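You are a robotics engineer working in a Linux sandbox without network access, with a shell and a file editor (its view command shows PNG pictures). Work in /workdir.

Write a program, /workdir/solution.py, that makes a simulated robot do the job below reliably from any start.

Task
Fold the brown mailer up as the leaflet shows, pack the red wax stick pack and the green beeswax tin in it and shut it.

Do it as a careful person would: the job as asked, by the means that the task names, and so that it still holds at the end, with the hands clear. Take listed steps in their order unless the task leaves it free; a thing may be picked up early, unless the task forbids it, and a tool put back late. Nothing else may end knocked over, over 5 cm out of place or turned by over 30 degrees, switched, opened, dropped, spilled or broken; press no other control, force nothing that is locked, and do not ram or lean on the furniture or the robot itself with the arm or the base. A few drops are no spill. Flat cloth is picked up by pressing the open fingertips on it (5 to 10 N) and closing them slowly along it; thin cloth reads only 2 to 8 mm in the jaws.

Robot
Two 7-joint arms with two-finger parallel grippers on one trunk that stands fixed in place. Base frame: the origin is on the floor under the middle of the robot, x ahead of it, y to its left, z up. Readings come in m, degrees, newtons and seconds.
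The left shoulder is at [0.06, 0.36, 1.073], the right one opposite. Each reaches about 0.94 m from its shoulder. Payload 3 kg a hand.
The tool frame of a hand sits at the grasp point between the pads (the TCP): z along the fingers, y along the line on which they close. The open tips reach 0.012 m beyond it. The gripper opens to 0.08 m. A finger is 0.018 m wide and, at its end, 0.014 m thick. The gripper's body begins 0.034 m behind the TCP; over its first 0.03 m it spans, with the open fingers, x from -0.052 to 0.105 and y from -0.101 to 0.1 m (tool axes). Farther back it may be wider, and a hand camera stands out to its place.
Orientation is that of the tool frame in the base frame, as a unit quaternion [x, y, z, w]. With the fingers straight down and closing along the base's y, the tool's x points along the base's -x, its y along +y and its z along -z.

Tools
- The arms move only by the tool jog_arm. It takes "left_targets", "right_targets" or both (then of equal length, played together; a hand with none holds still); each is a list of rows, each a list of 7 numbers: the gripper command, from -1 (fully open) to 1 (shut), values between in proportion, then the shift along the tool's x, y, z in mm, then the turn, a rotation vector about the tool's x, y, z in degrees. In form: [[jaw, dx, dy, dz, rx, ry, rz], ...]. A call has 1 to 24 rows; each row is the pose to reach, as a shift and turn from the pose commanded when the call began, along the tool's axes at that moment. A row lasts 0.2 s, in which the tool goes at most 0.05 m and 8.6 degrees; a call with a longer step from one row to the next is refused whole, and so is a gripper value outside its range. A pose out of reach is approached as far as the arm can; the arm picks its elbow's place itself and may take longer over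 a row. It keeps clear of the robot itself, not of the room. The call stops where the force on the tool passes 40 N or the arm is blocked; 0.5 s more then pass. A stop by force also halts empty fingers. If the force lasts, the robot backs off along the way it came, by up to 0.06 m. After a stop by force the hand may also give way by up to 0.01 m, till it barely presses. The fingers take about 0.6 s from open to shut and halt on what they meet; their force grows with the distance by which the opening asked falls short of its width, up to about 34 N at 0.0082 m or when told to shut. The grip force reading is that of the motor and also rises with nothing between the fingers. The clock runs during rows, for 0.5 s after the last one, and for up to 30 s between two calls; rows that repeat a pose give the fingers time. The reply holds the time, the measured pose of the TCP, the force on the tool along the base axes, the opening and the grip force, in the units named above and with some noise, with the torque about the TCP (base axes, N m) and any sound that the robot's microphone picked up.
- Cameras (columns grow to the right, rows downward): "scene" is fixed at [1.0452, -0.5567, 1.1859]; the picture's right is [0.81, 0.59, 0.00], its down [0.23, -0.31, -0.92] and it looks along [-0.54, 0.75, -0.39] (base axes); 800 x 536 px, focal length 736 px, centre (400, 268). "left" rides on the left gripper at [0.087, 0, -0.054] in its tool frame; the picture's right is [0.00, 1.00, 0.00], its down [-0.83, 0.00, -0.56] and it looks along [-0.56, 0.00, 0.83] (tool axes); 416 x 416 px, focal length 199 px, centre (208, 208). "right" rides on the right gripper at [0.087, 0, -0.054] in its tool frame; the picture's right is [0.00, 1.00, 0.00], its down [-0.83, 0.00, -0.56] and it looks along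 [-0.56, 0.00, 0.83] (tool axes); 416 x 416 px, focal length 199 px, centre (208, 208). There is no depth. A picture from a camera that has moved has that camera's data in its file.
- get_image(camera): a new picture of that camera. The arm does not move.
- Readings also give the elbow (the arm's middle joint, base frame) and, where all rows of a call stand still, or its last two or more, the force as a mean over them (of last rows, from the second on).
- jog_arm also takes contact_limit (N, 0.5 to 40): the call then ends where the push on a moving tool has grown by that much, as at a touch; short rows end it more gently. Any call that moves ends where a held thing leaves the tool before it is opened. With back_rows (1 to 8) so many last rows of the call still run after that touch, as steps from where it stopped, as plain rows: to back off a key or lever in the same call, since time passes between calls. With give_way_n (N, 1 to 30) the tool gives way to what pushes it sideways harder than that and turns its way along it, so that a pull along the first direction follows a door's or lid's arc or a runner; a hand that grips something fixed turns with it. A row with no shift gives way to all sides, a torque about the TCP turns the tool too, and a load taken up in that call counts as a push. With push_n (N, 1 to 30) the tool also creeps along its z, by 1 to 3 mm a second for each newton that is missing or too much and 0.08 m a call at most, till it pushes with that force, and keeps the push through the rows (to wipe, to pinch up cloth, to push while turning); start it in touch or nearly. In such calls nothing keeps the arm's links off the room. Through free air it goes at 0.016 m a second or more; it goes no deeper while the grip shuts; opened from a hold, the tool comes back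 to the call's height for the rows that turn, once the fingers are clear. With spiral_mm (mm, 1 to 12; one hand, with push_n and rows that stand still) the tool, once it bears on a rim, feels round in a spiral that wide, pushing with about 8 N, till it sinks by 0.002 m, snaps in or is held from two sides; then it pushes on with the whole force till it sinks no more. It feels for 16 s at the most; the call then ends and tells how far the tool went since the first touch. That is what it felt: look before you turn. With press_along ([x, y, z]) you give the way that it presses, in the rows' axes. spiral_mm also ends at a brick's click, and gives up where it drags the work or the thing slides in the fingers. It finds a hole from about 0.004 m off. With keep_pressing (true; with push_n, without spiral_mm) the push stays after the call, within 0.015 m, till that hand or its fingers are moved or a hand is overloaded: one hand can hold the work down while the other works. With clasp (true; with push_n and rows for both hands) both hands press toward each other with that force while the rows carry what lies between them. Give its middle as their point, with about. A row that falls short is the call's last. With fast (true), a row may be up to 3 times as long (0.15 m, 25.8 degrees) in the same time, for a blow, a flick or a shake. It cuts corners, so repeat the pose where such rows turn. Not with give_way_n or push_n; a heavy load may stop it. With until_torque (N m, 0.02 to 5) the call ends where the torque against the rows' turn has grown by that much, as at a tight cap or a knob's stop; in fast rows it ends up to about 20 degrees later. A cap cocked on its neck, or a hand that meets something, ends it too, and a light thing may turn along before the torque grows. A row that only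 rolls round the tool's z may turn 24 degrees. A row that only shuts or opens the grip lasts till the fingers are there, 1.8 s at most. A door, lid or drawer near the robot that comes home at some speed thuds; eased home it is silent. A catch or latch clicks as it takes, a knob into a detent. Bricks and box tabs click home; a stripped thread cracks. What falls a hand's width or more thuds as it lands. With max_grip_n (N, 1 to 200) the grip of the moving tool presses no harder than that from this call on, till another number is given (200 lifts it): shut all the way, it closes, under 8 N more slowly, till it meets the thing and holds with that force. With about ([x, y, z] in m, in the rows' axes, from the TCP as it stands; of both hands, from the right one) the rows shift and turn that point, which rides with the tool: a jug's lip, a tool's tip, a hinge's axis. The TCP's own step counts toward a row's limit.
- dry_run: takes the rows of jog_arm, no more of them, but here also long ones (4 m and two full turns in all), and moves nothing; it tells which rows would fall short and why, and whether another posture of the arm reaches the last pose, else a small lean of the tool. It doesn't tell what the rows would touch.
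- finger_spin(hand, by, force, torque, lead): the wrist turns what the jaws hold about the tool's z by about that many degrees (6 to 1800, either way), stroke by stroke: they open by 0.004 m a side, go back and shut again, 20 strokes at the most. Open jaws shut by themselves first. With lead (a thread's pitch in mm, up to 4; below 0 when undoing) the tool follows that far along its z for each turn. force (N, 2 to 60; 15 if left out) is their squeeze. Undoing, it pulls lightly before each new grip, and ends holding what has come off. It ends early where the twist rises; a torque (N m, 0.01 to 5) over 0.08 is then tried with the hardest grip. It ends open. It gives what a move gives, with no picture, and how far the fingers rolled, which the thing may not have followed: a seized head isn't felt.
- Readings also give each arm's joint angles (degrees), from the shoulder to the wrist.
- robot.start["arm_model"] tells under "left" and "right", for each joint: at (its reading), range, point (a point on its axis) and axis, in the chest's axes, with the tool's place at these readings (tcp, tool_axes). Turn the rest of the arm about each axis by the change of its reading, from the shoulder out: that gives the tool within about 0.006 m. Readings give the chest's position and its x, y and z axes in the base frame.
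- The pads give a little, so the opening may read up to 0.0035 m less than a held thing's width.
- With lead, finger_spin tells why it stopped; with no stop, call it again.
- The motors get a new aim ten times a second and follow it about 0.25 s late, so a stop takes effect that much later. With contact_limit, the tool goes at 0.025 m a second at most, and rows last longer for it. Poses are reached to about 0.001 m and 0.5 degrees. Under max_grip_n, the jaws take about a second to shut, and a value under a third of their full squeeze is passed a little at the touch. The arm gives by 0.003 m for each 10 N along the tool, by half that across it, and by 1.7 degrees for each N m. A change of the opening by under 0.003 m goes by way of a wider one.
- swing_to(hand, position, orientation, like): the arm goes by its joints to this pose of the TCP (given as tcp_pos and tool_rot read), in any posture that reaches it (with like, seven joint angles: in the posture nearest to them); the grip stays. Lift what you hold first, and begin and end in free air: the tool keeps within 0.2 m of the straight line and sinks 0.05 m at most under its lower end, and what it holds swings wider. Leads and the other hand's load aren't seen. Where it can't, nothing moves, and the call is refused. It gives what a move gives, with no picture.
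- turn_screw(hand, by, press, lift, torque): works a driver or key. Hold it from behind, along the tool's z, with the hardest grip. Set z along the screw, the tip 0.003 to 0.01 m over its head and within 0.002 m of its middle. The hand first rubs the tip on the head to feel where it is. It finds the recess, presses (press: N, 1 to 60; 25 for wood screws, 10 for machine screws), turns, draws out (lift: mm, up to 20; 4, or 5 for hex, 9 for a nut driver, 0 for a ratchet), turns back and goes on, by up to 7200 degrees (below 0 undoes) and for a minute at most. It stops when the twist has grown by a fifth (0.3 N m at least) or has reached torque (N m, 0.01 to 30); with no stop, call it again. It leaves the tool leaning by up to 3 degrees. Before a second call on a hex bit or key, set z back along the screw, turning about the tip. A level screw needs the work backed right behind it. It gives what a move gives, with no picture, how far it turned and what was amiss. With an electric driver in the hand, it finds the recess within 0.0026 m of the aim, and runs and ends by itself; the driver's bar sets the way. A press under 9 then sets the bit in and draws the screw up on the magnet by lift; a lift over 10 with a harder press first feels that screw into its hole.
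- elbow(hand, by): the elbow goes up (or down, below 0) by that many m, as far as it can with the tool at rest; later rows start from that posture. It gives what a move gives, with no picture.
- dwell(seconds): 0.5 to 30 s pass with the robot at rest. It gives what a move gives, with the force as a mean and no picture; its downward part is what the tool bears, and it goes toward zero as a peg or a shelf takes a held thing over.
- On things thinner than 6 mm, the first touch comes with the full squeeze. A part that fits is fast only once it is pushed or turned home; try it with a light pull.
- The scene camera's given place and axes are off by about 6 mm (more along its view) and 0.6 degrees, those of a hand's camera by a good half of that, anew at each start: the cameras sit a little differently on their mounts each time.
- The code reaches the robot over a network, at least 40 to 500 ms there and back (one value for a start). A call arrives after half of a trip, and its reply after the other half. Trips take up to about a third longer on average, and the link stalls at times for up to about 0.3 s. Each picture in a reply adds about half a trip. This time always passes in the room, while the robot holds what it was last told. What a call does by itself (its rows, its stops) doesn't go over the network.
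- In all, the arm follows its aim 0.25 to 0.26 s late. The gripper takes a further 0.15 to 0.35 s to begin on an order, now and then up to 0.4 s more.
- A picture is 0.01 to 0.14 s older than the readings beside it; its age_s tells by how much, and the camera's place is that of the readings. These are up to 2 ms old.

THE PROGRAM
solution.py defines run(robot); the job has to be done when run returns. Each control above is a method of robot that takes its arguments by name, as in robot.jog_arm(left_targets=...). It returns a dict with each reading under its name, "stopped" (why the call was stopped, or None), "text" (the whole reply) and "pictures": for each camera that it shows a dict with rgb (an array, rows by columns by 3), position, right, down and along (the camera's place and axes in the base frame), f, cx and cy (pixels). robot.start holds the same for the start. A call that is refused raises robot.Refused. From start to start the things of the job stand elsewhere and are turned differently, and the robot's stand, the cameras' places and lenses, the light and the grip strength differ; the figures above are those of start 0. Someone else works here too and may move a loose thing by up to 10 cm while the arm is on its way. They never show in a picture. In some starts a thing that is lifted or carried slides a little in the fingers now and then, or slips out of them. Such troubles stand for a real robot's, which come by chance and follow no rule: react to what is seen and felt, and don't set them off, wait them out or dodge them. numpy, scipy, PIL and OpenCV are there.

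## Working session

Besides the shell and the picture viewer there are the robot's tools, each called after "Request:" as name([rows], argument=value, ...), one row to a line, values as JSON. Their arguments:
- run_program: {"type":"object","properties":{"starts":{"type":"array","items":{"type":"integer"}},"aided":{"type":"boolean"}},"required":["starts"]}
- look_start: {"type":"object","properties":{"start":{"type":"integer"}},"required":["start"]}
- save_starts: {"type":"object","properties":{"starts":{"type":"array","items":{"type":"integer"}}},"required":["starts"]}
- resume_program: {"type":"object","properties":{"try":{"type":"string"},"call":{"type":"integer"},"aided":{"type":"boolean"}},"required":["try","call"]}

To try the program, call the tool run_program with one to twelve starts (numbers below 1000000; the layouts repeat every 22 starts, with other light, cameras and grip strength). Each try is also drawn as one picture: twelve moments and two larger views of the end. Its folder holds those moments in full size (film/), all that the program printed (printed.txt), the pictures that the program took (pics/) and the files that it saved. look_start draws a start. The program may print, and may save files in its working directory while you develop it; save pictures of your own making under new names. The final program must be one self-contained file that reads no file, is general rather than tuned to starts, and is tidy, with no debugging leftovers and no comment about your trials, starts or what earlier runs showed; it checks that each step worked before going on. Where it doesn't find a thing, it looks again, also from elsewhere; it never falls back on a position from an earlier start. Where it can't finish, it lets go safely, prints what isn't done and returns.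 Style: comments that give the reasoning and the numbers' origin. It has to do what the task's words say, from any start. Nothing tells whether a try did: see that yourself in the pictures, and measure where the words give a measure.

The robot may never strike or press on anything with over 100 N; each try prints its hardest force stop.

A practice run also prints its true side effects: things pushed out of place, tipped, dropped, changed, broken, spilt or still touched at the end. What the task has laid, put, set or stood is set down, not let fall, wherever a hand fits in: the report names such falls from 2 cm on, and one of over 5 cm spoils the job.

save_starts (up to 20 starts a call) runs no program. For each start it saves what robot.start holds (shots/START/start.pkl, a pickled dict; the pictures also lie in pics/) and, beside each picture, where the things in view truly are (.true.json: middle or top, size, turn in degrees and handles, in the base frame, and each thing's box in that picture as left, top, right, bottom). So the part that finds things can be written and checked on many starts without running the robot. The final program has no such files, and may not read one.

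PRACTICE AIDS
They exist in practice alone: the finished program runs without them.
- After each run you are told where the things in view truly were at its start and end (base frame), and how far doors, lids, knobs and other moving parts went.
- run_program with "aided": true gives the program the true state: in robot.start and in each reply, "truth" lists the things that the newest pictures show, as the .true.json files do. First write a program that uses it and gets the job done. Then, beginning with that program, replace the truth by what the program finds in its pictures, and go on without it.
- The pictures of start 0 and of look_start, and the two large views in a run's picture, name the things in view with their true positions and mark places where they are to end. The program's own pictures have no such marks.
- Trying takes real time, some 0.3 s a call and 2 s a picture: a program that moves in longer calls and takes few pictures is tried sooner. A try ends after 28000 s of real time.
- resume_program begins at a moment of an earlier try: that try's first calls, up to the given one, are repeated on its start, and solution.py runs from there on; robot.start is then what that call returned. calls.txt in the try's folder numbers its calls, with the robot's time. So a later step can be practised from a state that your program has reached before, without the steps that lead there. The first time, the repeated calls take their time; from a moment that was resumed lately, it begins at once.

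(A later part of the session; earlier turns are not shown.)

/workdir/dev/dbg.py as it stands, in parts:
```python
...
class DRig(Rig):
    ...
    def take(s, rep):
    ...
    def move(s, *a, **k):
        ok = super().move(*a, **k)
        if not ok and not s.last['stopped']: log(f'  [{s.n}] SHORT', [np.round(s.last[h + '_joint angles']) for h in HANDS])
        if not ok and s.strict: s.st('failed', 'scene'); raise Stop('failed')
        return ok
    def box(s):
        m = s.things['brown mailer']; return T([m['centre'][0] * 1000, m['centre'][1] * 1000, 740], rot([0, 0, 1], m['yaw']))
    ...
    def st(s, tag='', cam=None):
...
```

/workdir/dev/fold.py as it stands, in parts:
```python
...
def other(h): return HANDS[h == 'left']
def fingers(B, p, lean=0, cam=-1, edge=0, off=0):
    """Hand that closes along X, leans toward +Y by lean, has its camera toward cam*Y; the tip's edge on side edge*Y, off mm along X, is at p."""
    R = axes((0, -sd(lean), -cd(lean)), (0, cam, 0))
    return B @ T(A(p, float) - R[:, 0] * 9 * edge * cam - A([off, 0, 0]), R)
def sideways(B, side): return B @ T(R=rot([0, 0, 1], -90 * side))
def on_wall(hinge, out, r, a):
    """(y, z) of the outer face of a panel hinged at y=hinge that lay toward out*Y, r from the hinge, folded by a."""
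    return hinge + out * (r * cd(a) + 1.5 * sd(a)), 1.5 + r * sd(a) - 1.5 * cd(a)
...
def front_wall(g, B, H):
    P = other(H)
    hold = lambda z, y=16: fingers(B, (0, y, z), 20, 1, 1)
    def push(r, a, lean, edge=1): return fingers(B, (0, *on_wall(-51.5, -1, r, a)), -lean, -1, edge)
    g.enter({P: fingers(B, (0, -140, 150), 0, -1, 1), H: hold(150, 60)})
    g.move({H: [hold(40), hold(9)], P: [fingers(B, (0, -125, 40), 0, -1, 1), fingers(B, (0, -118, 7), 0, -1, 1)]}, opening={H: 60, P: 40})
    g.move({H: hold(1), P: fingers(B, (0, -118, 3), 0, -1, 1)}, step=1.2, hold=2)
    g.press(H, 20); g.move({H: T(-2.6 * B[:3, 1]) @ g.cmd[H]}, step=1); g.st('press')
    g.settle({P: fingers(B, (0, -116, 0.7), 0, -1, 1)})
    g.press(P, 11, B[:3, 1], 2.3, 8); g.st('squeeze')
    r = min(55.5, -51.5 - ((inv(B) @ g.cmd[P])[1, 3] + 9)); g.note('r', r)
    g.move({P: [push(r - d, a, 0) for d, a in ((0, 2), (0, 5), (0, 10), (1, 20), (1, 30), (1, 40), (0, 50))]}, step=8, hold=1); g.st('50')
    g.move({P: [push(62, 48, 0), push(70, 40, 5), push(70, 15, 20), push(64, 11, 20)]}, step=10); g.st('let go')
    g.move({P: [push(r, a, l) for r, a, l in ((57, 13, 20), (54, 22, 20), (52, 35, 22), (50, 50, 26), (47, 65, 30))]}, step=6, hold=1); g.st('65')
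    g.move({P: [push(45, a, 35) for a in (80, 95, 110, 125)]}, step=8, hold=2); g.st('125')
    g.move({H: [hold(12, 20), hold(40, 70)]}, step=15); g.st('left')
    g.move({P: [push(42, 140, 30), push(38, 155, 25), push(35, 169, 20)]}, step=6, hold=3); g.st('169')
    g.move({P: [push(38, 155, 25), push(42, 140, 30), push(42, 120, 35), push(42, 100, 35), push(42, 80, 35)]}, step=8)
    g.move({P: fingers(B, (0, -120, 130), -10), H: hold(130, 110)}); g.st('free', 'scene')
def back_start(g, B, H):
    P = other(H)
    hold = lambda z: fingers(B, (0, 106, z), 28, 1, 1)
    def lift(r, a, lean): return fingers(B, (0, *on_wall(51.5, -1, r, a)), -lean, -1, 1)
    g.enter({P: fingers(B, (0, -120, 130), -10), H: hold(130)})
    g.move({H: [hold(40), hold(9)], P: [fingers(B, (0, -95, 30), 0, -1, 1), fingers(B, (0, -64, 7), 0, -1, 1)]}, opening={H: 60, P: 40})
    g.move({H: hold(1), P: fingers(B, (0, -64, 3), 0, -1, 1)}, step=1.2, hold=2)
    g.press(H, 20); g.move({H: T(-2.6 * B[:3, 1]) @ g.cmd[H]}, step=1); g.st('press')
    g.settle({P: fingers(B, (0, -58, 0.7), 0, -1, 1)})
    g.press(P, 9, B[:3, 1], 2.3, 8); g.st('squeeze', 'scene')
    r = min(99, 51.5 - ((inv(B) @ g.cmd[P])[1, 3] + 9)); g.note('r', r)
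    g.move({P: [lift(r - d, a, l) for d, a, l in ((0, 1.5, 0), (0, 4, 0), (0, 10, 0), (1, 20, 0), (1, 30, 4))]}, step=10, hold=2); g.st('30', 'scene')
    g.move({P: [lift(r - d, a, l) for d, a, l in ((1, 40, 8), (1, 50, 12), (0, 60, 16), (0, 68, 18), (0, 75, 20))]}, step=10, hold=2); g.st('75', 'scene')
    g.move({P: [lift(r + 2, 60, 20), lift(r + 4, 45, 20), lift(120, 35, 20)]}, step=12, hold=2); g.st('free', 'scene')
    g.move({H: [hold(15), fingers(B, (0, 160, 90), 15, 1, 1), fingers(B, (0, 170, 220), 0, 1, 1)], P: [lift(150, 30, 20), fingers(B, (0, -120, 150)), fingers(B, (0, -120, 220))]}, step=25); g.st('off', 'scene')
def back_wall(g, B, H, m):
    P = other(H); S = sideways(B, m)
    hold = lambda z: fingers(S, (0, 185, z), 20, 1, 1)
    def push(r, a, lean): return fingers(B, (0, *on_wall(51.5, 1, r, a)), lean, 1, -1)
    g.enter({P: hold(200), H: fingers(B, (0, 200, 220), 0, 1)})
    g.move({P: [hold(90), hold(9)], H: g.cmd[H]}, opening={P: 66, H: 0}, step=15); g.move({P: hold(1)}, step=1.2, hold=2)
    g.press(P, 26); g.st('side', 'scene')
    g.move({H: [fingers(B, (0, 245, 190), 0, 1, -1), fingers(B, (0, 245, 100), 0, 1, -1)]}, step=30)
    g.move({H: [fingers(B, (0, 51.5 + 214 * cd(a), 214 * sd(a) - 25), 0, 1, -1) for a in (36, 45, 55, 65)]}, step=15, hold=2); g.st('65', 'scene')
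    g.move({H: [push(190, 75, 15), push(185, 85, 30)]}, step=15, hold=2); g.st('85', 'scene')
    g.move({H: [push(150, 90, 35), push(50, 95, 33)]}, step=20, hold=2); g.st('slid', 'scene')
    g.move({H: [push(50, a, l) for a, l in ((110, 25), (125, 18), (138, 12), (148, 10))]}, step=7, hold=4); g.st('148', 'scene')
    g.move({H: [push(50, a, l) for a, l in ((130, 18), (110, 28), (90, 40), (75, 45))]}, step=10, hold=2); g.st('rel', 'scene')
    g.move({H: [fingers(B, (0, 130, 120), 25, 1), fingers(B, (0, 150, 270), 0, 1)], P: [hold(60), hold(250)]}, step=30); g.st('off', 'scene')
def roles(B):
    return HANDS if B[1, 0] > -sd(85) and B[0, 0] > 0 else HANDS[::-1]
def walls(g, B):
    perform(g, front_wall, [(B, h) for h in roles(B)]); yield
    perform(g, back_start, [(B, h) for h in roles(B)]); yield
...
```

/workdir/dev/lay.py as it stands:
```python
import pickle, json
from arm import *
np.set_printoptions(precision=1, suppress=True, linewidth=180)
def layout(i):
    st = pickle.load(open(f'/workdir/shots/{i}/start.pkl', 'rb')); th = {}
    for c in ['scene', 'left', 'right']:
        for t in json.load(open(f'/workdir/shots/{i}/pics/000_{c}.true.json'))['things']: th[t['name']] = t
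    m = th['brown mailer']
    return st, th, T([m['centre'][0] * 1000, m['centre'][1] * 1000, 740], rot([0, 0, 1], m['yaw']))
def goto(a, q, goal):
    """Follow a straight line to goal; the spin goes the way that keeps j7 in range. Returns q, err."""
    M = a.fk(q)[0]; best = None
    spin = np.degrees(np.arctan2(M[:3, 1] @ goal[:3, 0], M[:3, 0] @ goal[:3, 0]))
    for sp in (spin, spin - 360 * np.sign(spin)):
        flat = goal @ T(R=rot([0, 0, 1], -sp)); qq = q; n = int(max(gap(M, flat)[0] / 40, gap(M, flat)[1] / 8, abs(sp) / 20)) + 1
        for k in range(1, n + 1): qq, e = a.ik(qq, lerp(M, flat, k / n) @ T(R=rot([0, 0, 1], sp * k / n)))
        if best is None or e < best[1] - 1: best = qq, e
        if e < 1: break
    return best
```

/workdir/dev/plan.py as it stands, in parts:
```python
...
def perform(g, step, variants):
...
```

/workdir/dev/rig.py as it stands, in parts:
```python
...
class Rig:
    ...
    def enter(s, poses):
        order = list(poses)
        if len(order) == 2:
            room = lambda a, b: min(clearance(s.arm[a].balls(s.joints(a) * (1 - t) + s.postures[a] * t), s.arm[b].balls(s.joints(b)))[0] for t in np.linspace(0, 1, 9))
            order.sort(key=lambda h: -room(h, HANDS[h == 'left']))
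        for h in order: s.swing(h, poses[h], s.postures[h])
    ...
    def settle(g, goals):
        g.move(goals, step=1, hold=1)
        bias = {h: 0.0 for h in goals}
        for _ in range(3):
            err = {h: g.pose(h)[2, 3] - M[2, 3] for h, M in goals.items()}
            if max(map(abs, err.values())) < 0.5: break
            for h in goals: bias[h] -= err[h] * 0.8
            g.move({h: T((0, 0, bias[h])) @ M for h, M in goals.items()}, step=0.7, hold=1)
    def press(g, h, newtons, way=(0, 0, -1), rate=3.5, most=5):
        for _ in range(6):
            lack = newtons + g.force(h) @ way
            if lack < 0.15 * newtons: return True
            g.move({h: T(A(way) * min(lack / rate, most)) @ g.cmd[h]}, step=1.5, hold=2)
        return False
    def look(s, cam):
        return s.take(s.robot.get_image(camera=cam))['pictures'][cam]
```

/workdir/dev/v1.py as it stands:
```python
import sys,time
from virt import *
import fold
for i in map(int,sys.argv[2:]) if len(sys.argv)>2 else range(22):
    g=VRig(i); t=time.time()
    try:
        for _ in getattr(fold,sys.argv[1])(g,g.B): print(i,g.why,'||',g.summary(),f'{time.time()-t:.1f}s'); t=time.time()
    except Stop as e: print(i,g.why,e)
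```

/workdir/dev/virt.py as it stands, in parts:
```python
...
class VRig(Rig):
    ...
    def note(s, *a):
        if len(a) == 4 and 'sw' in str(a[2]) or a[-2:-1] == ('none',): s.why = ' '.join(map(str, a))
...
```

Request:
resume_program(try="020_start16", call=16, aided=true)

```text
start 16: the program ran to its end; ended at 258 s after 56 calls; force stops 0; side effects: none; picture: runs/021_start16/film.png
truly, at the start (base frame, m): brown mailer middle [0.532, -0.045, 0.741], turned -43.0 degrees; red wax stick pack middle [0.471, 0.191, 0.748], turned 27.0 degrees; brown mailer inside top [0.534, -0.042, 0.743], turned -43.0 degrees; green beeswax tin middle [0.334, 0.148, 0.749], turned -48.0 degrees; brown mailer right front ear middle [0.556, -0.177, 0.741], turned to -0.0 degrees (shut 90.0, open 0.0); brown mailer front wall middle [0.476, -0.105, 0.741], turned to 0.0 degrees (shut 90.0, open 0.0); brown mailer right outer wall middle [0.619, -0.126, 0.741], turned to -0.0 degrees (shut 90.0, open 0.0); brown mailer right wall top middle [0.644, -0.149, 0.741], turned to -0.0 degrees (shut 90.0, open 0.0); brown mailer right inner wall middle [0.668, -0.171, 0.741], turned to -0.0 degrees (shut 90.0, open 0.0); brown mailer left lid wing middle [0.569, 0.142, 0.741], turned to 0.0 degrees (shut 90.0, open 0.0); brown mailer left back ear middle [0.507, 0.087, 0.741], turned to 0.0 degrees (shut 90.0, open 0.0); brown mailer right back ear middle [0.665, -0.059, 0.741], turned to 0.0 degrees (shut 90.0, open 0.0); mailer leaflet middle [0.778, 0.236, 0.887], turned -47.0 degrees; brown mailer left inner wall middle [0.395, 0.081, 0.741], turned to -0.0 degrees (shut 90.0, open 0.0); brown mailer left front ear middle [0.398, -0.032,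 0.741], turned to -0.0 degrees (shut 90.0, open 0.0); brown mailer back wall middle [0.587, 0.015, 0.741], turned to -0.0 degrees (shut 90.0, open 0.0)
truly, at the end (base frame, m): brown mailer middle [0.564, -0.013, 0.742], turned -42.0 degrees; red wax stick pack middle [0.474, 0.196, 0.748], turned 26.0 degrees; brown mailer inside top [0.566, -0.01, 0.743], turned -42.0 degrees; green beeswax tin middle [0.334, 0.148, 0.749], turned -48.0 degrees; brown mailer front wall middle [0.526, -0.056, 0.771], turned to 78.8 degrees (shut 90.0, open 0.0); brown mailer back wall middle [0.618, 0.049, 0.741], turned to 0.0 degrees (shut 90.0, open 0.0); brown mailer left front ear middle [0.445, 0.015, 0.77], turned to -1.1 degrees (shut 90.0, open 0.0); brown mailer right front ear middle [0.606, -0.127, 0.77], turned to -1.1 degrees (shut 90.0, open 0.0); brown mailer left outer wall middle [0.475, 0.066, 0.742], turned to -0.0 degrees (shut 90.0, open 0.0); brown mailer right outer wall middle [0.653, -0.092, 0.742], turned to -0.0 degrees (shut 90.0, open 0.0); brown mailer left back ear middle [0.537, 0.119, 0.742], turned to 0.0 degrees (shut 90.0, open 0.0); brown mailer right back ear middle [0.698, -0.024, 0.742], turned to 0.0 degrees (shut 90.0, open 0.0); brown mailer lid middle [0.672, 0.109, 0.742], turned to 0.0 degrees (shut 90.0, open 0.0); brown mailer left wall top middle [0.449, 0.089, 0.742], turned to 0.0 degrees (shut 90.0, open 0.0); brown mailer right wall top middle [0.678, -0.114, 0.742], turned to -0.0 degrees (shut 90.0, open 0.0); brown mailer left lid wing middle [0.597, 0.175, 0.742], turned to 0.0 degrees (shut 90.0, open 0.0)
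truly, parts that move: brown mailer right front ear turns from 90 (shut) to 0 (open) degrees: -0 at the start, -1.9 to -0 on the way, -1.1 at the end; brown mailer front wall turns from 90 (shut) to 0 (open) degrees: 0 at the start, 0 to 136.1 on the way, 78.8 at the end; brown mailer right outer wall turns from 90 (shut) to 0 (open) degrees: -0 at the start, -0 to 0.4 on the way, -0 at the end; brown mailer right wall top turns from 90 (shut) to 0 (open) degrees: -0 at the start, -0 to -0 on the way, -0 at the end; brown mailer right inner wall turns from 90 (shut) to 0 (open) degrees: -0 at the start, -0 to -0 on the way, -0 at the end; brown mailer left lid wing turns from 90 (shut) to 0 (open) degrees: 0 at the start, 0 to 0 on the way, 0 at the end; brown mailer left back ear turns from 90 (shut) to 0 (open) degrees: 0 at the start, 0 to 0 on the way, 0 at the end; brown mailer right back ear turns from 90 (shut) to 0 (open) degrees: 0 at the start, 0 to 0 on the way, 0 at the end
```

```bash
cd /workdir; dev/L 70 190
```

```text
== 021_start16 17:45:02
[1] 34s start l(-1.1,58,42|1,0,-0) r(-1.5,-38,35|-1,-2,4) F=121? box(0,0,1) 0 t0?
[3] 37s 128 l(-0.9,58,43|1,-1,0) r(0.2,-33,33|-1,-1,2) F=122? box(0,6,1) 0 t0?
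[5] 39s 132 l(-0.9,58,43|-1,-0,1) r(0.6,-31,32|0,-1,4) F=124? box(2,7,1) 0 t0?
[7] 41s 136 l(-0.9,58,43|-0,0,0) r(0.7,-28,30|0,-1,2) F=129? box(2,7,1) 0 t0?
[9] 43s 140 l(-0.9,58,43|-1,-0,1) r(0.8,-26,27|-1,-2,3) F=133? box(1,8,1) 0 t0?
[11] 45s 144 l(-0.9,58,43|2,-0,0) r(0.7,-24,26|-0,-2,5) F=136? lfe=-2? rfe=-2? box(1,8,1) 0 t0?
[12] 45s held 0 l(-0.9,58,43|2,-0,0) r(0.7,-24,26|-0,-2,5) F=136? lfe=-2? rfe=-2? box(1,8,1) 0 t0?
[14] 48s free l(-0.8,58,43|0,-0,0) r(1.1,-76,36|1,-0,-0) F=79? box(1,15,2) 0 t0?
[17] 52s again l(-0.9,58,43|-0,0,0) r(0.9,-24,24|-1,-0,0) F=84? box(1,40,1) 2 t0?
[19] 63s held 10 l(-0.9,58,43|0,0,0) r(0.9,-24,24|-0,0,0) F=84? box(1,40,1) 2 t0?
[21] 66s free l(-0.7,58,43|-2,-1,0) r(0.6,-77,37|-0,0,-0) F=79? box(1,40,2) 2 t0?
[24] 70s again l(-0.9,58,43|-0,1,-0) r(1.3,-24,24|-1,0,0) F=84? box(1,40,1) 2 t0?
[28] 102s held 30 l(-0.8,58,43|1,-0,-0) r(1.4,-24,24|0,-1,-0) F=84? box(1,41,1) 2 t0?
[30] 105s free l(-0.8,58,43|-0,-1,0) r(0.9,-76,37|1,0,-0) F=79? box(1,40,2) 2 t0?
[33] 110s again l(-0.7,58,43|0,-0,-0) r(1.0,-24,23|1,-0,0) F=82? box(1,42,2) 2 t0?
[37] 142s held 30 l(-0.7,58,43|-1,0,-0) r(1.1,-24,23|-0,0,0) F=82? box(1,42,2) 2 t0?
[39] 144s free l(-0.7,58,43|-0,0,-0) r(0.3,-76,37|-2,0,0) F=79? box(1,42,2) 2 t0?
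[42] 149s again l(-0.8,58,43|1,1,0) r(0.8,-24,24|0,-1,-0) F=81? box(1,42,2) 1 t0?
[49] 213s held 60 l(-0.8,58,43|-1,1,0) r(0.9,-24,24|-0,-0,1) F=81? box(1,42,2) 1 t0?
[51] 216s free l(-0.8,58,43|1,0,-0) r(1.4,-76,36|-0,-1,-0) F=79? box(1,42,2) 1 t0?
[53] 227s later l(-0.8,58,43|0,-0,0) r(1.4,-76,36|0,0,-0) F=79? box(1,42,2) 1 t0?
[55] 258s later l(-0.8,58,43|-1,0,0) r(1.4,-76,36|-0,-0,-0) F=79? box(1,42,2) 1 t0?
```

```bash
cd /workdir/dev; cat > exp.py <<'EOF'
from dbg import *
from fold import *
def run(robot):
    g=DRig(robot); g.strict=False; g.look('scene'); B=g.B=g.box(); g.st('start'); P='right'; g.open[P]=40; g.open['left']=60
    def push(r, a, lean, edge=1): return fingers(B, (45, *on_wall(-51.5, -1, r, a)), -lean, -1, edge)
    g.move({P:push(66,11,20)})
    g.move({P: [push(r, a, l) for r, a, l in ((57, 13, 20), (54, 22, 20), (52, 35, 22), (50, 50, 26), (47, 65, 30))]}, step=6, hold=1); g.st('65')
    for t in (0,4,10,30,60):
        g.move({P:[push(45,a,30) for a in (80,95,110,128)]},step=12); g.move({P:push(45,143,30)},step=3,hold=1); g.st('again','scene')
        for k in range(0,t,10): g.take(robot.dwell(seconds=min(t,10)))
        g.st(f'held {t}','scene')
        g.move({P:[push(45,a,30) for a in (130,115,100,85,66)]},step=12,hold=1); g.st('free','scene')
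    for a in (146,149,152):
        g.move({P:[push(45,a,30) for a in (80,95,110,128)]},step=12); g.move({P:push(45,a,30)},step=3,hold=1); g.st('again','scene')
        g.move({P:[push(45,a,30) for a in (130,115,100,85,66)]},step=12,hold=1); g.st('free','scene')
EOF
```

```text
(no output)
```

Request:
resume_program(try="020_start16", call=13, aided=true)

```text
start 16: the program ran to its end; ended at 195 s after 59 calls; force stops 0; side effects: kit box is still touched; picture: runs/022_start16/film.png
truly, at the start (base frame, m): brown mailer middle [0.532, -0.045, 0.741], turned -43.0 degrees; red wax stick pack middle [0.471, 0.191, 0.748], turned 27.0 degrees; brown mailer inside top [0.534, -0.042, 0.743], turned -43.0 degrees; green beeswax tin middle [0.334, 0.148, 0.749], turned -48.0 degrees; brown mailer right front ear middle [0.556, -0.177, 0.741], turned to -0.0 degrees (shut 90.0, open 0.0); brown mailer front wall middle [0.476, -0.105, 0.741], turned to 0.0 degrees (shut 90.0, open 0.0); brown mailer right outer wall middle [0.619, -0.126, 0.741], turned to -0.0 degrees (shut 90.0, open 0.0); brown mailer right wall top middle [0.644, -0.149, 0.741], turned to -0.0 degrees (shut 90.0, open 0.0); brown mailer right inner wall middle [0.668, -0.171, 0.741], turned to -0.0 degrees (shut 90.0, open 0.0); brown mailer left lid wing middle [0.569, 0.142, 0.741], turned to 0.0 degrees (shut 90.0, open 0.0); brown mailer left back ear middle [0.507, 0.087, 0.741], turned to 0.0 degrees (shut 90.0, open 0.0); brown mailer right back ear middle [0.665, -0.059, 0.741], turned to 0.0 degrees (shut 90.0, open 0.0); mailer leaflet middle [0.778, 0.236, 0.887], turned -47.0 degrees; brown mailer left inner wall middle [0.395, 0.081, 0.741],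 turned to -0.0 degrees (shut 90.0, open 0.0); brown mailer left front ear middle [0.398, -0.032, 0.741], turned to -0.0 degrees (shut 90.0, open 0.0); brown mailer back wall middle [0.587, 0.015, 0.741], turned to -0.0 degrees (shut 90.0, open 0.0)
truly, at the end (base frame, m): brown mailer middle [0.534, -0.044, 0.741], turned -42.0 degrees; red wax stick pack middle [0.471, 0.191, 0.748], turned 27.0 degrees; brown mailer inside top [0.537, -0.042, 0.743], turned -42.0 degrees; green beeswax tin middle [0.334, 0.148, 0.749], turned -48.0 degrees; brown mailer front wall middle [0.498, -0.084, 0.772], turned to 86.0 degrees (shut 90.0, open 0.0); brown mailer right front ear middle [0.575, -0.159, 0.77], turned to -10.0 degrees (shut 90.0, open 0.0); brown mailer back wall middle [0.59, 0.016, 0.741], turned to 0.0 degrees (shut 90.0, open 0.0); brown mailer right outer wall middle [0.622, -0.125, 0.742], turned to 0.1 degrees (shut 90.0, open 0.0); brown mailer left outer wall middle [0.446, 0.036, 0.742], turned to 0.0 degrees (shut 90.0, open 0.0); brown mailer left front ear middle [0.416, -0.015, 0.77], turned to -10.0 degrees (shut 90.0, open 0.0); brown mailer right back ear middle [0.668, -0.058, 0.742], turned to 0.0 degrees (shut 90.0, open 0.0); brown mailer left back ear middle [0.509, 0.088, 0.742], turned to 0.0 degrees (shut 90.0, open 0.0); brown mailer right wall top middle [0.647, -0.148, 0.742], turned to -0.0 degrees (shut 90.0, open 0.0); brown mailer lid middle [0.644, 0.075, 0.742], turned to -0.0 degrees (shut 90.0, open 0.0); brown mailer left wall top middle [0.421, 0.059, 0.742], turned to -0.0 degrees (shut 90.0, open 0.0); brown mailer right inner wall middle [0.671, -0.17, 0.742], turned to -0.0 degrees (shut 90.0, open 0.0)
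truly, parts that move: brown mailer right front ear turns from 90 (shut) to 0 (open) degrees: -0 at the start, -27.8 to -0 on the way, -10 at the end; brown mailer front wall turns from 90 (shut) to 0 (open) degrees: 0 at the start, 0 to 146.9 on the way, 86 at the end; brown mailer right outer wall turns from 90 (shut) to 0 (open) degrees: -0 at the start, -0 to 0.4 on the way, 0.1 at the end; brown mailer right wall top turns from 90 (shut) to 0 (open) degrees: -0 at the start, -0 to -0 on the way, -0 at the end; brown mailer right inner wall turns from 90 (shut) to 0 (open) degrees: -0 at the start, -0 to -0 on the way, -0 at the end; brown mailer left lid wing turns from 90 (shut) to 0 (open) degrees: 0 at the start, 0 to 0 on the way, 0 at the end; brown mailer left back ear turns from 90 (shut) to 0 (open) degrees: 0 at the start, 0 to 0 on the way, 0 at the end; brown mailer right back ear turns from 90 (shut) to 0 (open) degrees: 0 at the start, 0 to 0 on the way, 0 at the end
```

```bash
cd /workdir; dev/L 70 190
```

```text
== 022_start16 17:52:17
[1] 27s start l(1.0,6.6,5.9|-2,7,18) r(-1.6,-126,9.3|-1,-0,1) F=18? box(0,0,1) 0 t0?
[3] 31s 65 l(1.1,6.8,5.9|-0,6,17) r(45,-81,38|-0,-3,-2) F=63 box(1,1,1) 0 t0
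[6] 35s again l(1.1,6.8,5.9|-1,7,16) r(45,-26,27|-0,-6,6) F=140? lfe=-10? rfe=-10? box(1,1,1) 0 t0?
[7] 35s held 0 l(1.1,6.8,5.9|-1,7,16) r(45,-26,27|-0,-6,6) F=140? lfe=-10? rfe=-10? box(1,1,1) 0 t0?
[9] 38s free l(1.1,6.7,5.9|-1,5,17) r(46,-80,38|0,-2,-0) F=74? box(1,1,1) 0 t0?
[12] 41s again l(1.2,6.6,5.9|-0,6,16) r(46,-25,27|0,-8,5) F=141? lfe=-12? rfe=-12? box(0,0,1) 0 t0?
[14] 46s held 4 l(1.2,6.6,5.9|-0,7,17) r(45,-25,26|1,-7,6) F=141? lfe=-13? rfe=-13? box(1,1,1) 0 t0?
[16] 49s free l(1.2,6.5,5.9|-1,6,16) r(46,-78,37|0,-1,-0) F=83? box(0,0,1) 0 t0?
[19] 52s again l(1.2,6.5,5.9|-1,6,17) r(46,-25,27|0,-6,5) F=140? lfe=-10? rfe=-10? box(0,0,1) 0 t0?
[21] 63s held 10 l(1.2,6.4,5.9|-1,7,17) r(46,-25,27|-1,-6,4) F=140? lfe=-11? rfe=-11? box(0,0,1) 0 t0?
[23] 66s free l(1.2,6.4,5.9|-1,6,17) r(46,-78,38|-0,-0,-1) F=83? box(0,0,1) 0 t0?
[26] 69s again l(1.2,6.3,5.9|-0,6,16) r(45,-26,27|0,-7,5) F=140? lfe=-10? rfe=-10? box(0,0,1) 0 t0?
[30] 102s held 30 l(1.2,6.3,5.9|-1,5,16) r(46,-26,27|0,-6,4) F=140? lfe=-12? rfe=-12? box(0,0,1) 1 t0?
[32] 104s free l(1.2,6.3,5.9|-2,6,17) r(45,-79,37|1,0,0) F=83? box(0,0,1) 0 t0?
[35] 108s again l(1.2,6.1,5.9|-0,6,16) r(45,-26,27|-0,-6,6) F=140? lfe=-11? rfe=-11? box(0,0,1) 0 t0?
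[42] 172s held 60 l(1.2,6.0,5.8|-0,6,16) r(45,-25,26|0,-5,6) F=141? lfe=-12? rfe=-12? box(0,0,1) 1 t0?
[44] 174s free l(1.2,6.0,5.8|-1,6,16) r(46,-78,37|-0,-0,1) F=84? box(0,0,1) 1 t0?
[47] 178s again l(1.2,5.8,5.8|-0,4,17) r(45,-25,25|2,-7,8) F=143? lfe=-16? rfe=-16? box(0,0,1) 1 t0?
[49] 181s free l(1.2,5.8,5.8|-0,3,18) r(45,-79,37|-1,0,-1) F=84? lfe=-3? rfe=-3? box(0,0,1) 1 t0?
[52] 185s again l(1.3,5.8,5.8|0,5,16) r(45,-24,24|0,-10,7) F=145? lfe=-22? rfe=-22? box(0,0,1) 1 t0?
[54] 188s free l(1.3,5.8,5.8|-1,5,16) r(46,-79,37|-0,1,-0) F=85? lfe=-7? rfe=-7? box(0,0,1) 1 t0?
[57] 192s again l(1.2,5.7,5.8|0,5,17) r(46,-23,22|0,-10,10) F=147? lfe=-28? rfe=-28? box(0,0,1) 1 t0?
[59] 194s free l(1.2,5.7,5.8|-0,4,16) r(46,-79,35|-1,-1,-1) F=86? lfe=-10? rfe=-10? box(0,0,1) 1 t0?
```

```bash
cd /workdir/dev; python3 - <<'EOF'
s=open('fold.py').read()
s=s.replace("def push(r, a, lean, edge=1): return fingers(B, (0, *on_wall(-51.5, -1, r, a)), -lean, -1, edge)","def push(r, a, lean, x=0): return fingers(B, (x, *on_wall(-51.5, -1, r, a)), -lean, -1, 1)\n    x = 45 if P == 'right' else -45")
a=s.index("    g.move({P: [push(62, 48, 0)"); b=s.index("def back_start")
s=s[:a]+'''    g.move({P: [push(62, 48, 0), push(70, 40, 5), push(70, 15, 20, x), push(64, 11, 20, x)]}, step=12); g.st('let go')
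    g.move({P: [push(r, a, l, x) for r, a, l in ((57, 13, 20), (54, 22, 20), (52, 35, 22), (50, 50, 26), (47, 65, 28))]}, step=6)
    g.move({P: [push(45, a, 28, x) for a in (80, 95, 110, 128)]}, step=12)
    g.move({P: push(45, 145, 28, x)}, step=3, hold=1); g.dwell(5); g.st('145')
    g.move({P: [push(45, a, 28, x) for a in (130, 115, 100, 85, 66)]}, step=12)
    g.move({P: [push(70, 60, 20, x), fingers(B, (0, -120, 130), -10)], H: [hold(20), hold(130, 110)]}); g.st('free', 'scene')
'''+s[b:]
s=s.replace("((110, 25), (125, 18), (138, 12), (148, 10))]}, step=7, hold=4); g.st('148', 'scene')","((110, 25), (128, 18))]}, step=10); g.move({H: push(50, 145, 12)}, step=3, hold=1); g.dwell(5); g.st('148', 'scene')")
open('fold.py','w').write(s)
s=open('rig.py').read()
s=s.replace("    def look(s","    def dwell(s, seconds): s.take(s.robot.dwell(seconds=seconds))\n    def look(s")
open('rig.py','w').write(s)
s=open('virt.py').read()
s=s.replace("    def look(s","    def dwell(s, seconds): pass\n    def look(s")
open('virt.py','w').write(s)
EOF
cat > exp.py <<'EOF'
from dbg import *
from fold import *
def run(robot):
    g=DRig(robot); g.look('scene'); B=g.B=g.box(); g.st('start')
    perform(g, front_wall, [(B, h) for h in roles(B)]); B=g.B=g.box()
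    perform(g, back_start, [(B, h) for h in roles(B)])
    perform(g, back_wall, [(B, h, m * (1 if h == 'left' else -1)) for m in (1, -1) for h in roles(B)])
EOF
```

```text
(no output)
```

Request:
run_program(starts=[16], aided=true)

```text
start 16: the program ran to its end; ended at 122 s after 64 calls; force stops 0; side effects: none; picture: runs/023_start16/film.png
truly, at the start (base frame, m): brown mailer middle [0.532, -0.045, 0.741], turned -43.0 degrees; red wax stick pack middle [0.471, 0.191, 0.748], turned 27.0 degrees; brown mailer inside top [0.534, -0.042, 0.743], turned -43.0 degrees; green beeswax tin middle [0.334, 0.148, 0.749], turned -48.0 degrees; brown mailer right front ear middle [0.556, -0.177, 0.741], turned to -0.0 degrees (shut 90.0, open 0.0); brown mailer front wall middle [0.476, -0.105, 0.741], turned to 0.0 degrees (shut 90.0, open 0.0); brown mailer right outer wall middle [0.619, -0.126, 0.741], turned to -0.0 degrees (shut 90.0, open 0.0); brown mailer right wall top middle [0.644, -0.149, 0.741], turned to -0.0 degrees (shut 90.0, open 0.0); brown mailer right inner wall middle [0.668, -0.171, 0.741], turned to -0.0 degrees (shut 90.0, open 0.0); brown mailer left lid wing middle [0.569, 0.142, 0.741], turned to 0.0 degrees (shut 90.0, open 0.0); brown mailer left back ear middle [0.507, 0.087, 0.741], turned to 0.0 degrees (shut 90.0, open 0.0); brown mailer right back ear middle [0.665, -0.059, 0.741], turned to 0.0 degrees (shut 90.0, open 0.0); mailer leaflet middle [0.778, 0.236, 0.887], turned -47.0 degrees; brown mailer left inner wall middle [0.395, 0.081, 0.741], turned to -0.0 degrees (shut 90.0, open 0.0); brown mailer left front ear middle [0.398, -0.032, 0.741], turned to -0.0 degrees (shut 90.0, open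 0.0); brown mailer back wall middle [0.587, 0.015, 0.741], turned to -0.0 degrees (shut 90.0, open 0.0)
truly, at the end (base frame, m): brown mailer middle [0.544, -0.033, 0.761], turned -43.0 degrees; red wax stick pack middle [0.471, 0.191, 0.748], turned 27.0 degrees; brown mailer inside top [0.547, -0.03, 0.761], turned -43.0 degrees; green beeswax tin middle [0.334, 0.148, 0.749], turned -48.0 degrees; brown mailer right front ear middle [0.581, -0.15, 0.807], turned to -0.6 degrees (shut 90.0, open 0.0); brown mailer right inner wall middle [0.679, -0.161, 0.761], turned to 1.0 degrees (shut 90.0, open 0.0); brown mailer right wall top middle [0.655, -0.138, 0.761], turned to -1.6 degrees (shut 90.0, open 0.0); brown mailer right outer wall middle [0.63, -0.115, 0.761], turned to -0.2 degrees (shut 90.0, open 0.0); brown mailer front wall middle [0.503, -0.077, 0.808], turned to 44.3 degrees (shut 90.0, open 0.0); mailer leaflet middle [0.781, 0.238, 0.887], turned -47.0 degrees; brown mailer lid middle [0.653, 0.082, 0.742], turned to -0.5 degrees (shut 90.0, open 0.0); brown mailer back wall middle [0.598, 0.024, 0.742], turned to 22.4 degrees (shut 90.0, open 0.0); brown mailer right back ear middle [0.675, -0.051, 0.742], turned to 0.1 degrees (shut 90.0, open 0.0); brown mailer right lid wing middle [0.725, 0.014, 0.742], turned to 0.1 degrees (shut 90.0, open 0.0); brown mailer tuck flap middle [0.705, 0.138, 0.742], turned to 0.0 degrees (shut 90.0, open 0.0); brown mailer left lid wing middle [0.58, 0.15, 0.742], turned to 0.3 degrees (shut 90.0, open 0.0)
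truly, parts that move: brown mailer right front ear turns from 90 (shut) to 0 (open) degrees: -0 at the start, -10.7 to -0 on the way, -0.6 at the end; brown mailer front wall turns from 90 (shut) to 0 (open) degrees: 0 at the start, 0 to 140 on the way, 44.3 at the end; brown mailer right outer wall turns from 90 (shut) to 0 (open) degrees: -0 at the start, -0.9 to 0.7 on the way, -0.2 at the end; brown mailer right wall top turns from 90 (shut) to 0 (open) degrees: -0 at the start, -3.4 to -0 on the way, -1.6 at the end; brown mailer right inner wall turns from 90 (shut) to 0 (open) degrees: -0 at the start, -0 to 2.9 on the way, 1 at the end; brown mailer left lid wing turns from 90 (shut) to 0 (open) degrees: 0 at the start, 0 to 0.3 on the way, 0.3 at the end; brown mailer left back ear turns from 90 (shut) to 0 (open) degrees: 0 at the start, 0 to 0.1 on the way, 0.1 at the end; brown mailer right back ear turns from 90 (shut) to 0 (open) degrees: 0 at the start, 0 to 0.1 on the way, 0.1 at the end
```

```bash
cd /workdir; dev/L 70 190
```

```text
== 023_start16 17:57:45
[1] 0s start l(-228,171,301|-0,1,0) r(89,-99,290|-1,-0,0)  box(0,0,1) 0 t0?
front_wall 31 L 50 R 45lim c 24 sw [27, 40] ['left']
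[9] 18s press l(0.6,8.0,5.8|-5,4,19) r(-0.3,-128,2.5|1,-0,-0)  box(0,0,1) 0 t0
[12] 23s squeeze l(0.8,8.0,5.8|-5,4,18) r(-0.7,-121,0.5|0,-12,3)  box(0,0,1) 0 t0
r 55.5
[13] 26s 50 l(1.4,9.9,6.0|-3,7,18) r(-0.3,-101,45|2,-12,8) F=45 box(2,3,1) 0 t0
[14] 29s let go l(1.6,9.5,6.0|-2,7,18) r(45,-123,9.7|-0,0,-0) F=18 box(1,2,1) 0 t0
[18] 41s 145 l(1.8,9.4,6.0|-2,7,18) r(44,-25,27|-1,-4,7) F=140 lfe=-11 rfe=-11 box(1,2,1) 0 t0
[21] 45s free l(-1.0,103,133|1,0,-1) r(-1.1,-120,129|0,-1,1) F=82? box(1,1,2) 0 t0?
back_start 36 L 50 R 41jump c 40 sw [27, 40] ['left']
[28] 57s press l(0.7,99,7.1|-4,3,18) r(-0.2,-73,3.1|-1,0,-1) F=82 box(-0,6,2) 0 t0
[35] 67s squeeze l(0.8,99,7.1|-5,3,18) r(0.2,-55,0.4|-0,-10,2) F=101? box(-0,6,2) 0 t0?
r 93.7013999080815
[37] 70s 30 l(0.9,100,7.2|-3,6,15) r(0.1,-41,47|0,-13,4) B=27? F=77? box(0,14,26) 0 t28?
[39] 73s 75 l(0.9,100,7.2|-2,6,17) r(-0.8,17,89|-0,-4,2) B=70? F=17? box(0,42,50) 0 t70?
[41] 76s free l(0.9,100,7.2|-2,6,17) r(-0.0,-56,67|-0,0,-0) B=30? F=44? box(1,16,28) 0 t31?
[43] 80s off l(-0.1,163,219|0,-0,1) r(-0.0,-120,220|-0,-0,-1) B=30? F=44? box(-0,15,28) 0 t30?
back_wall 35 L 50 R 50 c 74 sw [26, 40] ['left', 1]
[49] 94s side l(-0.3,200,221|0,-0,-0) r(178,0.2,11|-3,-11,22) B=28? F=44? riw=3? rwt=-3? box(0,13,15) 0 t15?
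[52] 99s 65 l(-0.4,151,169|-0,-1,-0) r(178,0.6,10|-3,-10,20) B=28? F=44? riw=3? rwt=-3? box(0,13,15) 0 t15?
[54] 103s 85 l(0.2,77,181|0,-0,-1) r(178,0.7,10|-2,-8,20) B=28? F=44? riw=3? rwt=-3? box(0,13,15) 0 t14?
[56] 105s slid l(-0.4,56,45|0,0,1) r(178,0.8,10|-2,-8,19) B=28? F=44? riw=3? rwt=-3? box(0,14,15) 0 t14?
[60] 115s 148 l(0.2,20,29|1,-1,-0) r(178,1.3,10|-1,-6,19) B=28? F=44? riw=3? rwt=-3? box(0,14,14) 0 t14?
[62] 118s rel l(-0.2,72,43|-1,0,-0) r(178,1.5,10|-1,-6,18) B=21? F=44? riw=3? rwt=-3? box(0,14,14) 0 t14?
[64] 121s off l(1.6,151,270|-1,0,1) r(176,0.9,255|-0,1,0) B=22? F=44? rwt=-2? box(-0,16,21) 0 t22?
```

```bash
cd /workdir; ls runs/023_start16/pics | grep png | tr '\n' ' '; cat > dev/M <<'EOF'
#!/usr/bin/env python3
# M run cols scale names... : mosaic of a run's pictures into pics/v.png ; name may be n (index among pics, negative ok)
import sys,glob,cv2,numpy as np
run=sorted(glob.glob(f'/workdir/runs/{sys.argv[1]}*'))[-1]; cols=int(sys.argv[2]); sc=float(sys.argv[3]); fs=sorted(glob.glob(run+'/pics/*.png')); ims=[]
for n in sys.argv[4:]:
    crop=None
    if ':' in n: n,c=n.split(':'); crop=list(map(int,c.split(',')))
    f=fs[int(n)] if n.startswith('-') else (glob.glob(f'{run}/pics/{n}*.png')+glob.glob(f'{run}/film/{n[1:]}*.png'))[0]
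    im=cv2.imread(f)
    if crop: im=im[crop[1]:crop[3],crop[0]:crop[2]]
    im=cv2.resize(im,None,fx=sc,fy=sc,interpolation=cv2.INTER_CUBIC if sc>1 else cv2.INTER_AREA); cv2.putText(im,f.split('/')[-1][:-4],(4,16),0,.55,(0,255,255),2); ims.append(im)
h=max(i.shape[0] for i in ims); w=max(i.shape[1] for i in ims); ims=[np.pad(i,((0,h-i.shape[0]),(0,w-i.shape[1]),(0,0))) for i in ims]
while len(ims)%cols: ims.append(ims[0]*0)
cv2.imwrite('/workdir/pics/v.png',np.vstack([np.hstack(ims[i:i+cols]) for i in range(0,len(ims),cols)]))
EOF
chmod +x dev/M; dev/M 023 3 1 -- 2>/dev/null; dev/M 023 3 1 -12:130,130,630,536 -10:130,130,630,536 -9:130,130,630,536 -8:130,130,630,536 -7:130,130,630,536 -1:130,130,630,536
```

```text
000_left.png 000_right.png 000_scene.png 001_scene.png 027_scene.png 044_scene.png 046_scene.png 048_scene.png 050_scene.png 052_scene.png 060_scene.png 064_scene.png 066_scene.png 068_scene.png 073_scene.png 075_scene.png 077_scene.png 
```

View /workdir/pics/v.png

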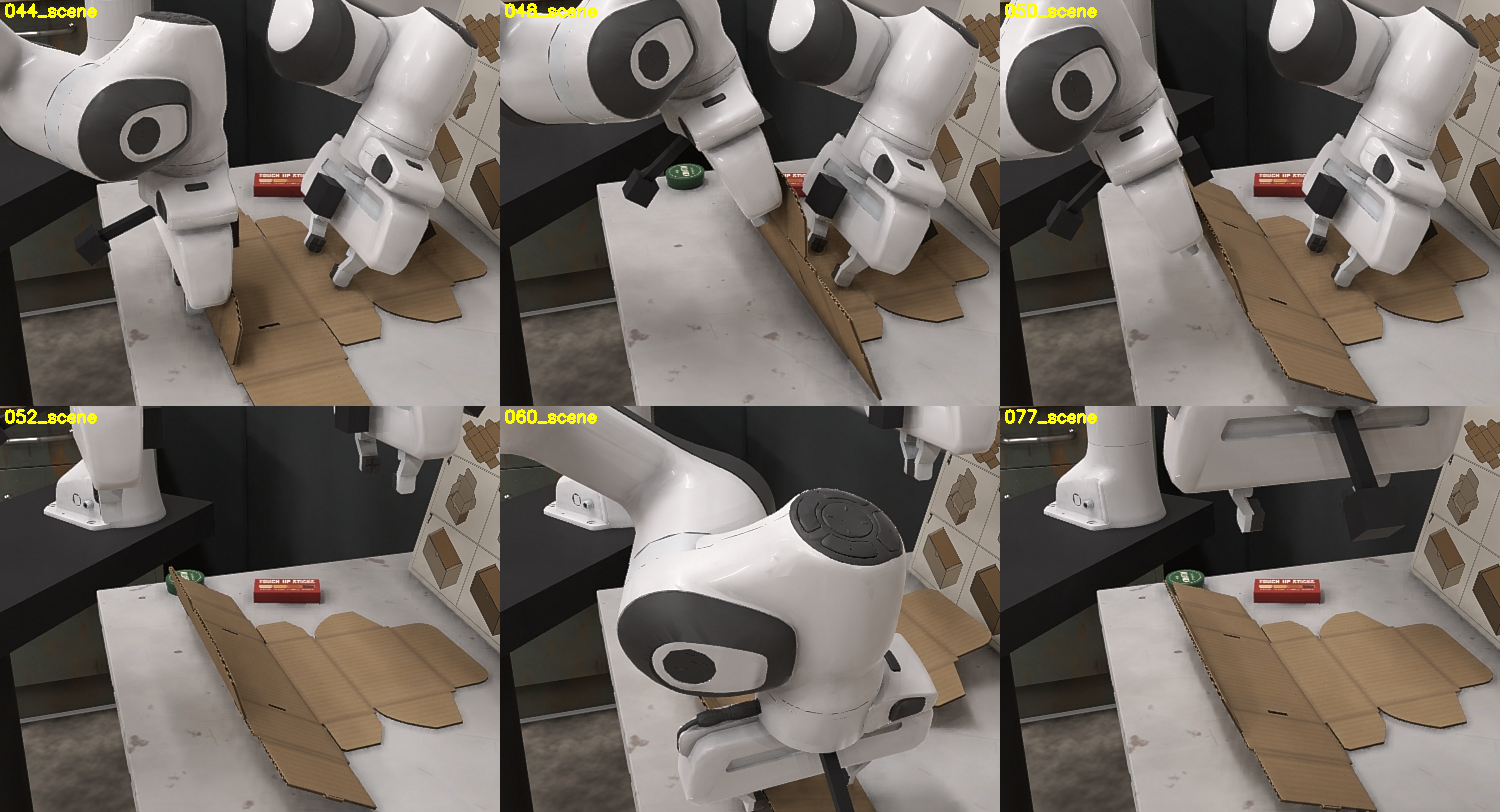

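```bash
cd /workdir/dev; python3 - <<'EOF'
s=open('fold.py').read()
a=s.index("def back_start"); b=s.index("def roles")
s=s[:a]+'''def back_start(g, B, H):
    P = other(H)
    hold = lambda z: fingers(B, (0, 106, z), 28, 1, 1)
    def lift(r, a, lean): return fingers(B, (0, *on_wall(51.5, -1, r, a)), -lean, 1, 1)
    g.enter({P: fingers(B, (0, -120, 150), 0, 1), H: hold(130)})
    g.move({H: [hold(40), hold(9)], P: [fingers(B, (0, -85, 40), 0, 1, 1), fingers(B, (0, -70, 7), 0, 1, 1)]}, opening={H: 60, P: 40})
    g.move({H: hold(1), P: fingers(B, (0, -60, 3), 0, 1, 1)}, step=1.5, hold=1)
    g.press(H, 20); g.move({H: T(-2.6 * B[:3, 1]) @ g.cmd[H]}, step=1); g.st('press')
    g.settle({P: fingers(B, (0, -56, 0.7), 0, 1, 1)})
    g.press(P, 9, B[:3, 1], 2.3, 8); g.st('squeeze')
    r = min(101, 51.5 - ((inv(B) @ g.cmd[P])[1, 3] + 9)); g.note('r', r)
    g.move({P: [lift(r - d, a, l) for d, a, l in ((0, 1.5, 0), (0, 4, 0), (0, 10, 0), (1, 20, 0), (1, 30, 4))]}, step=10); g.st('30', 'scene')
    g.move({P: [lift(r - d, a, l) for d, a, l in ((1, 40, 8), (1, 50, 12), (0, 60, 16), (0, 68, 18), (0, 78, 20))]}, step=10); g.dwell(4); g.st('75', 'scene')
    g.move({P: [lift(r + 2, 60, 20), lift(r + 4, 45, 20), lift(125, 38, 15)]}, step=12); g.st('free', 'scene')
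    g.move({H: [hold(15), fingers(B, (0, 160, 90), 15, 1, 1), fingers(B, (0, 170, 220), 0, 1, 1)], P: [lift(160, 38, 10), fingers(B, (0, -120, 170), 0, 1), fingers(B, (0, -120, 220), 0, 1)]}, step=25); g.st('off', 'scene')
def back_wall(g, B, H, m):
    P = other(H); S = sideways(B, m)
    def hold(a, z=0):
        y, zz = on_wall(51.5, -1, 87, a)
        return fingers(S, (-m * (y + 42), 185, zz + 3 + z), 20, 1, 1)
    def push(r, a, lean): return fingers(B, (0, *on_wall(51.5, 1, r, a)), lean, 1, -1)
    g.enter({P: hold(50, 140), H: fingers(B, (0, 200, 240), 0, 1)})
    g.move({P: hold(50, 10), H: g.cmd[H]}, opening={P: 56, H: 0})
    g.move({P: [hold(a) for a in (45, 35, 25, 15, 5)]}, step=8); g.move({P: hold(0, -2)}, step=1.2, hold=2)
    g.press(P, 24); g.st('side', 'scene')
    g.move({H: [fingers(B, (0, 238, 200), 0, 1, -1), fingers(B, (0, 238, 112), 0, 1, -1)]}, step=30)
    g.move({H: [fingers(B, (0, 51.5 + 214 * cd(a), 214 * sd(a) - 25), 0, 1, -1) for a in (40, 48, 56, 65)]}, step=15, hold=2); g.st('65', 'scene')
    g.move({H: [push(190, 75, 15), push(185, 85, 30)]}, step=15, hold=2); g.st('85', 'scene')
    g.move({H: [push(150, 90, 35), push(50, 95, 33)]}, step=20, hold=2); g.st('slid', 'scene')
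    g.move({H: [push(50, a, l) for a, l in ((110, 25), (128, 18))]}, step=10); g.move({H: push(50, 145, 12)}, step=3, hold=1); g.dwell(5); g.st('148', 'scene')
    g.move({H: [push(50, a, l) for a, l in ((130, 18), (110, 28), (90, 40), (75, 45))]}, step=10, hold=2); g.st('rel', 'scene')
    g.move({H: [fingers(B, (0, 130, 120), 25, 1), fingers(B, (0, 150, 270), 0, 1)], P: [hold(0, 60), hold(0, 250)]}, step=30); g.st('off', 'scene')
'''+s[b:]
open('fold.py','w').write(s)
EOF
python3 v1.py walls 16 0 20; cat > exp.py <<'EOF'
from dbg import *
from fold import *
def run(robot):
    g=DRig(robot); g.look('left'); B=g.B=g.box(); g.st('start')
    perform(g, back_start, [(B, h) for h in roles(B)])
    perform(g, back_wall, [(B, h, m * (1 if h == 'left' else -1)) for m in (1, -1) for h in roles(B)])
EOF
```

```text
16 front_wall 31 L 50 R 45lim c 24 sw [27, 40] ['left'] || c 8 box/body@145 | leaf 138 lcam@free | tab 29 lcam@press | lim 25 r4@free |  1.3s
16 back_start 33 L 29lim R 50 c 34 sw [69, 39] ['left'] || c 25 box/cam@30 | leaf 82 lcam@press | tab 14 lcam@press | lim 17 l2@press |  1.3s
16 back_wall 36 L 46lim R 50 c 70 sw [40, 40] ['left', 1] || c 51 body/box@148 | leaf 30 lcam@65 | tab 17 lcam@rel | lim 21 l2@rel |  1.5s
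0 front_wall 31 L 50 R 42jump c 24 sw [40, 40] ['left'] || c 8 box/body@145 | leaf 132 lcam@free | tab 29 lcam@press | lim 33 l2@press |  1.0s
0 back_start 22 L 21lim R 50 c 17 sw [69, 40] ['left'] || c 25 box/cam@30 | leaf 76 lcam@press | tab 14 lcam@press | lim 13 l2@press |  1.1s
0 back_wall 35 L 39lim R 50 c 61 sw [40, 40] ['left', 1] || c 51 body/box@148 | leaf 24 lcam@65 | tab 17 lcam@rel | lim 18 l2@rel |  1.2s
20 front_wall 31 L 50 R 50 c 24 sw [40, 54] ['right'] || c 8 body/box@145 | leaf 107 rcam@free | tab 29 rcam@press | lim 29 r2@press |  1.1s
20 back_start 7 L 50 R 5lim c 7 sw [40, 84] ['right'] || c 17 cam/fork@75 | leaf 51 rcam@press | tab 14 rcam@press | lim 5 r2@press |  1.6s
20 back_wall 36 L 50 R 48lim c 72 sw [41, 40] ['right', -1] || c 51 box/body@148 | leaf -1 rcam@65 | tab 17 rcam@rel | lim 22 r2@rel |  1.2s
```

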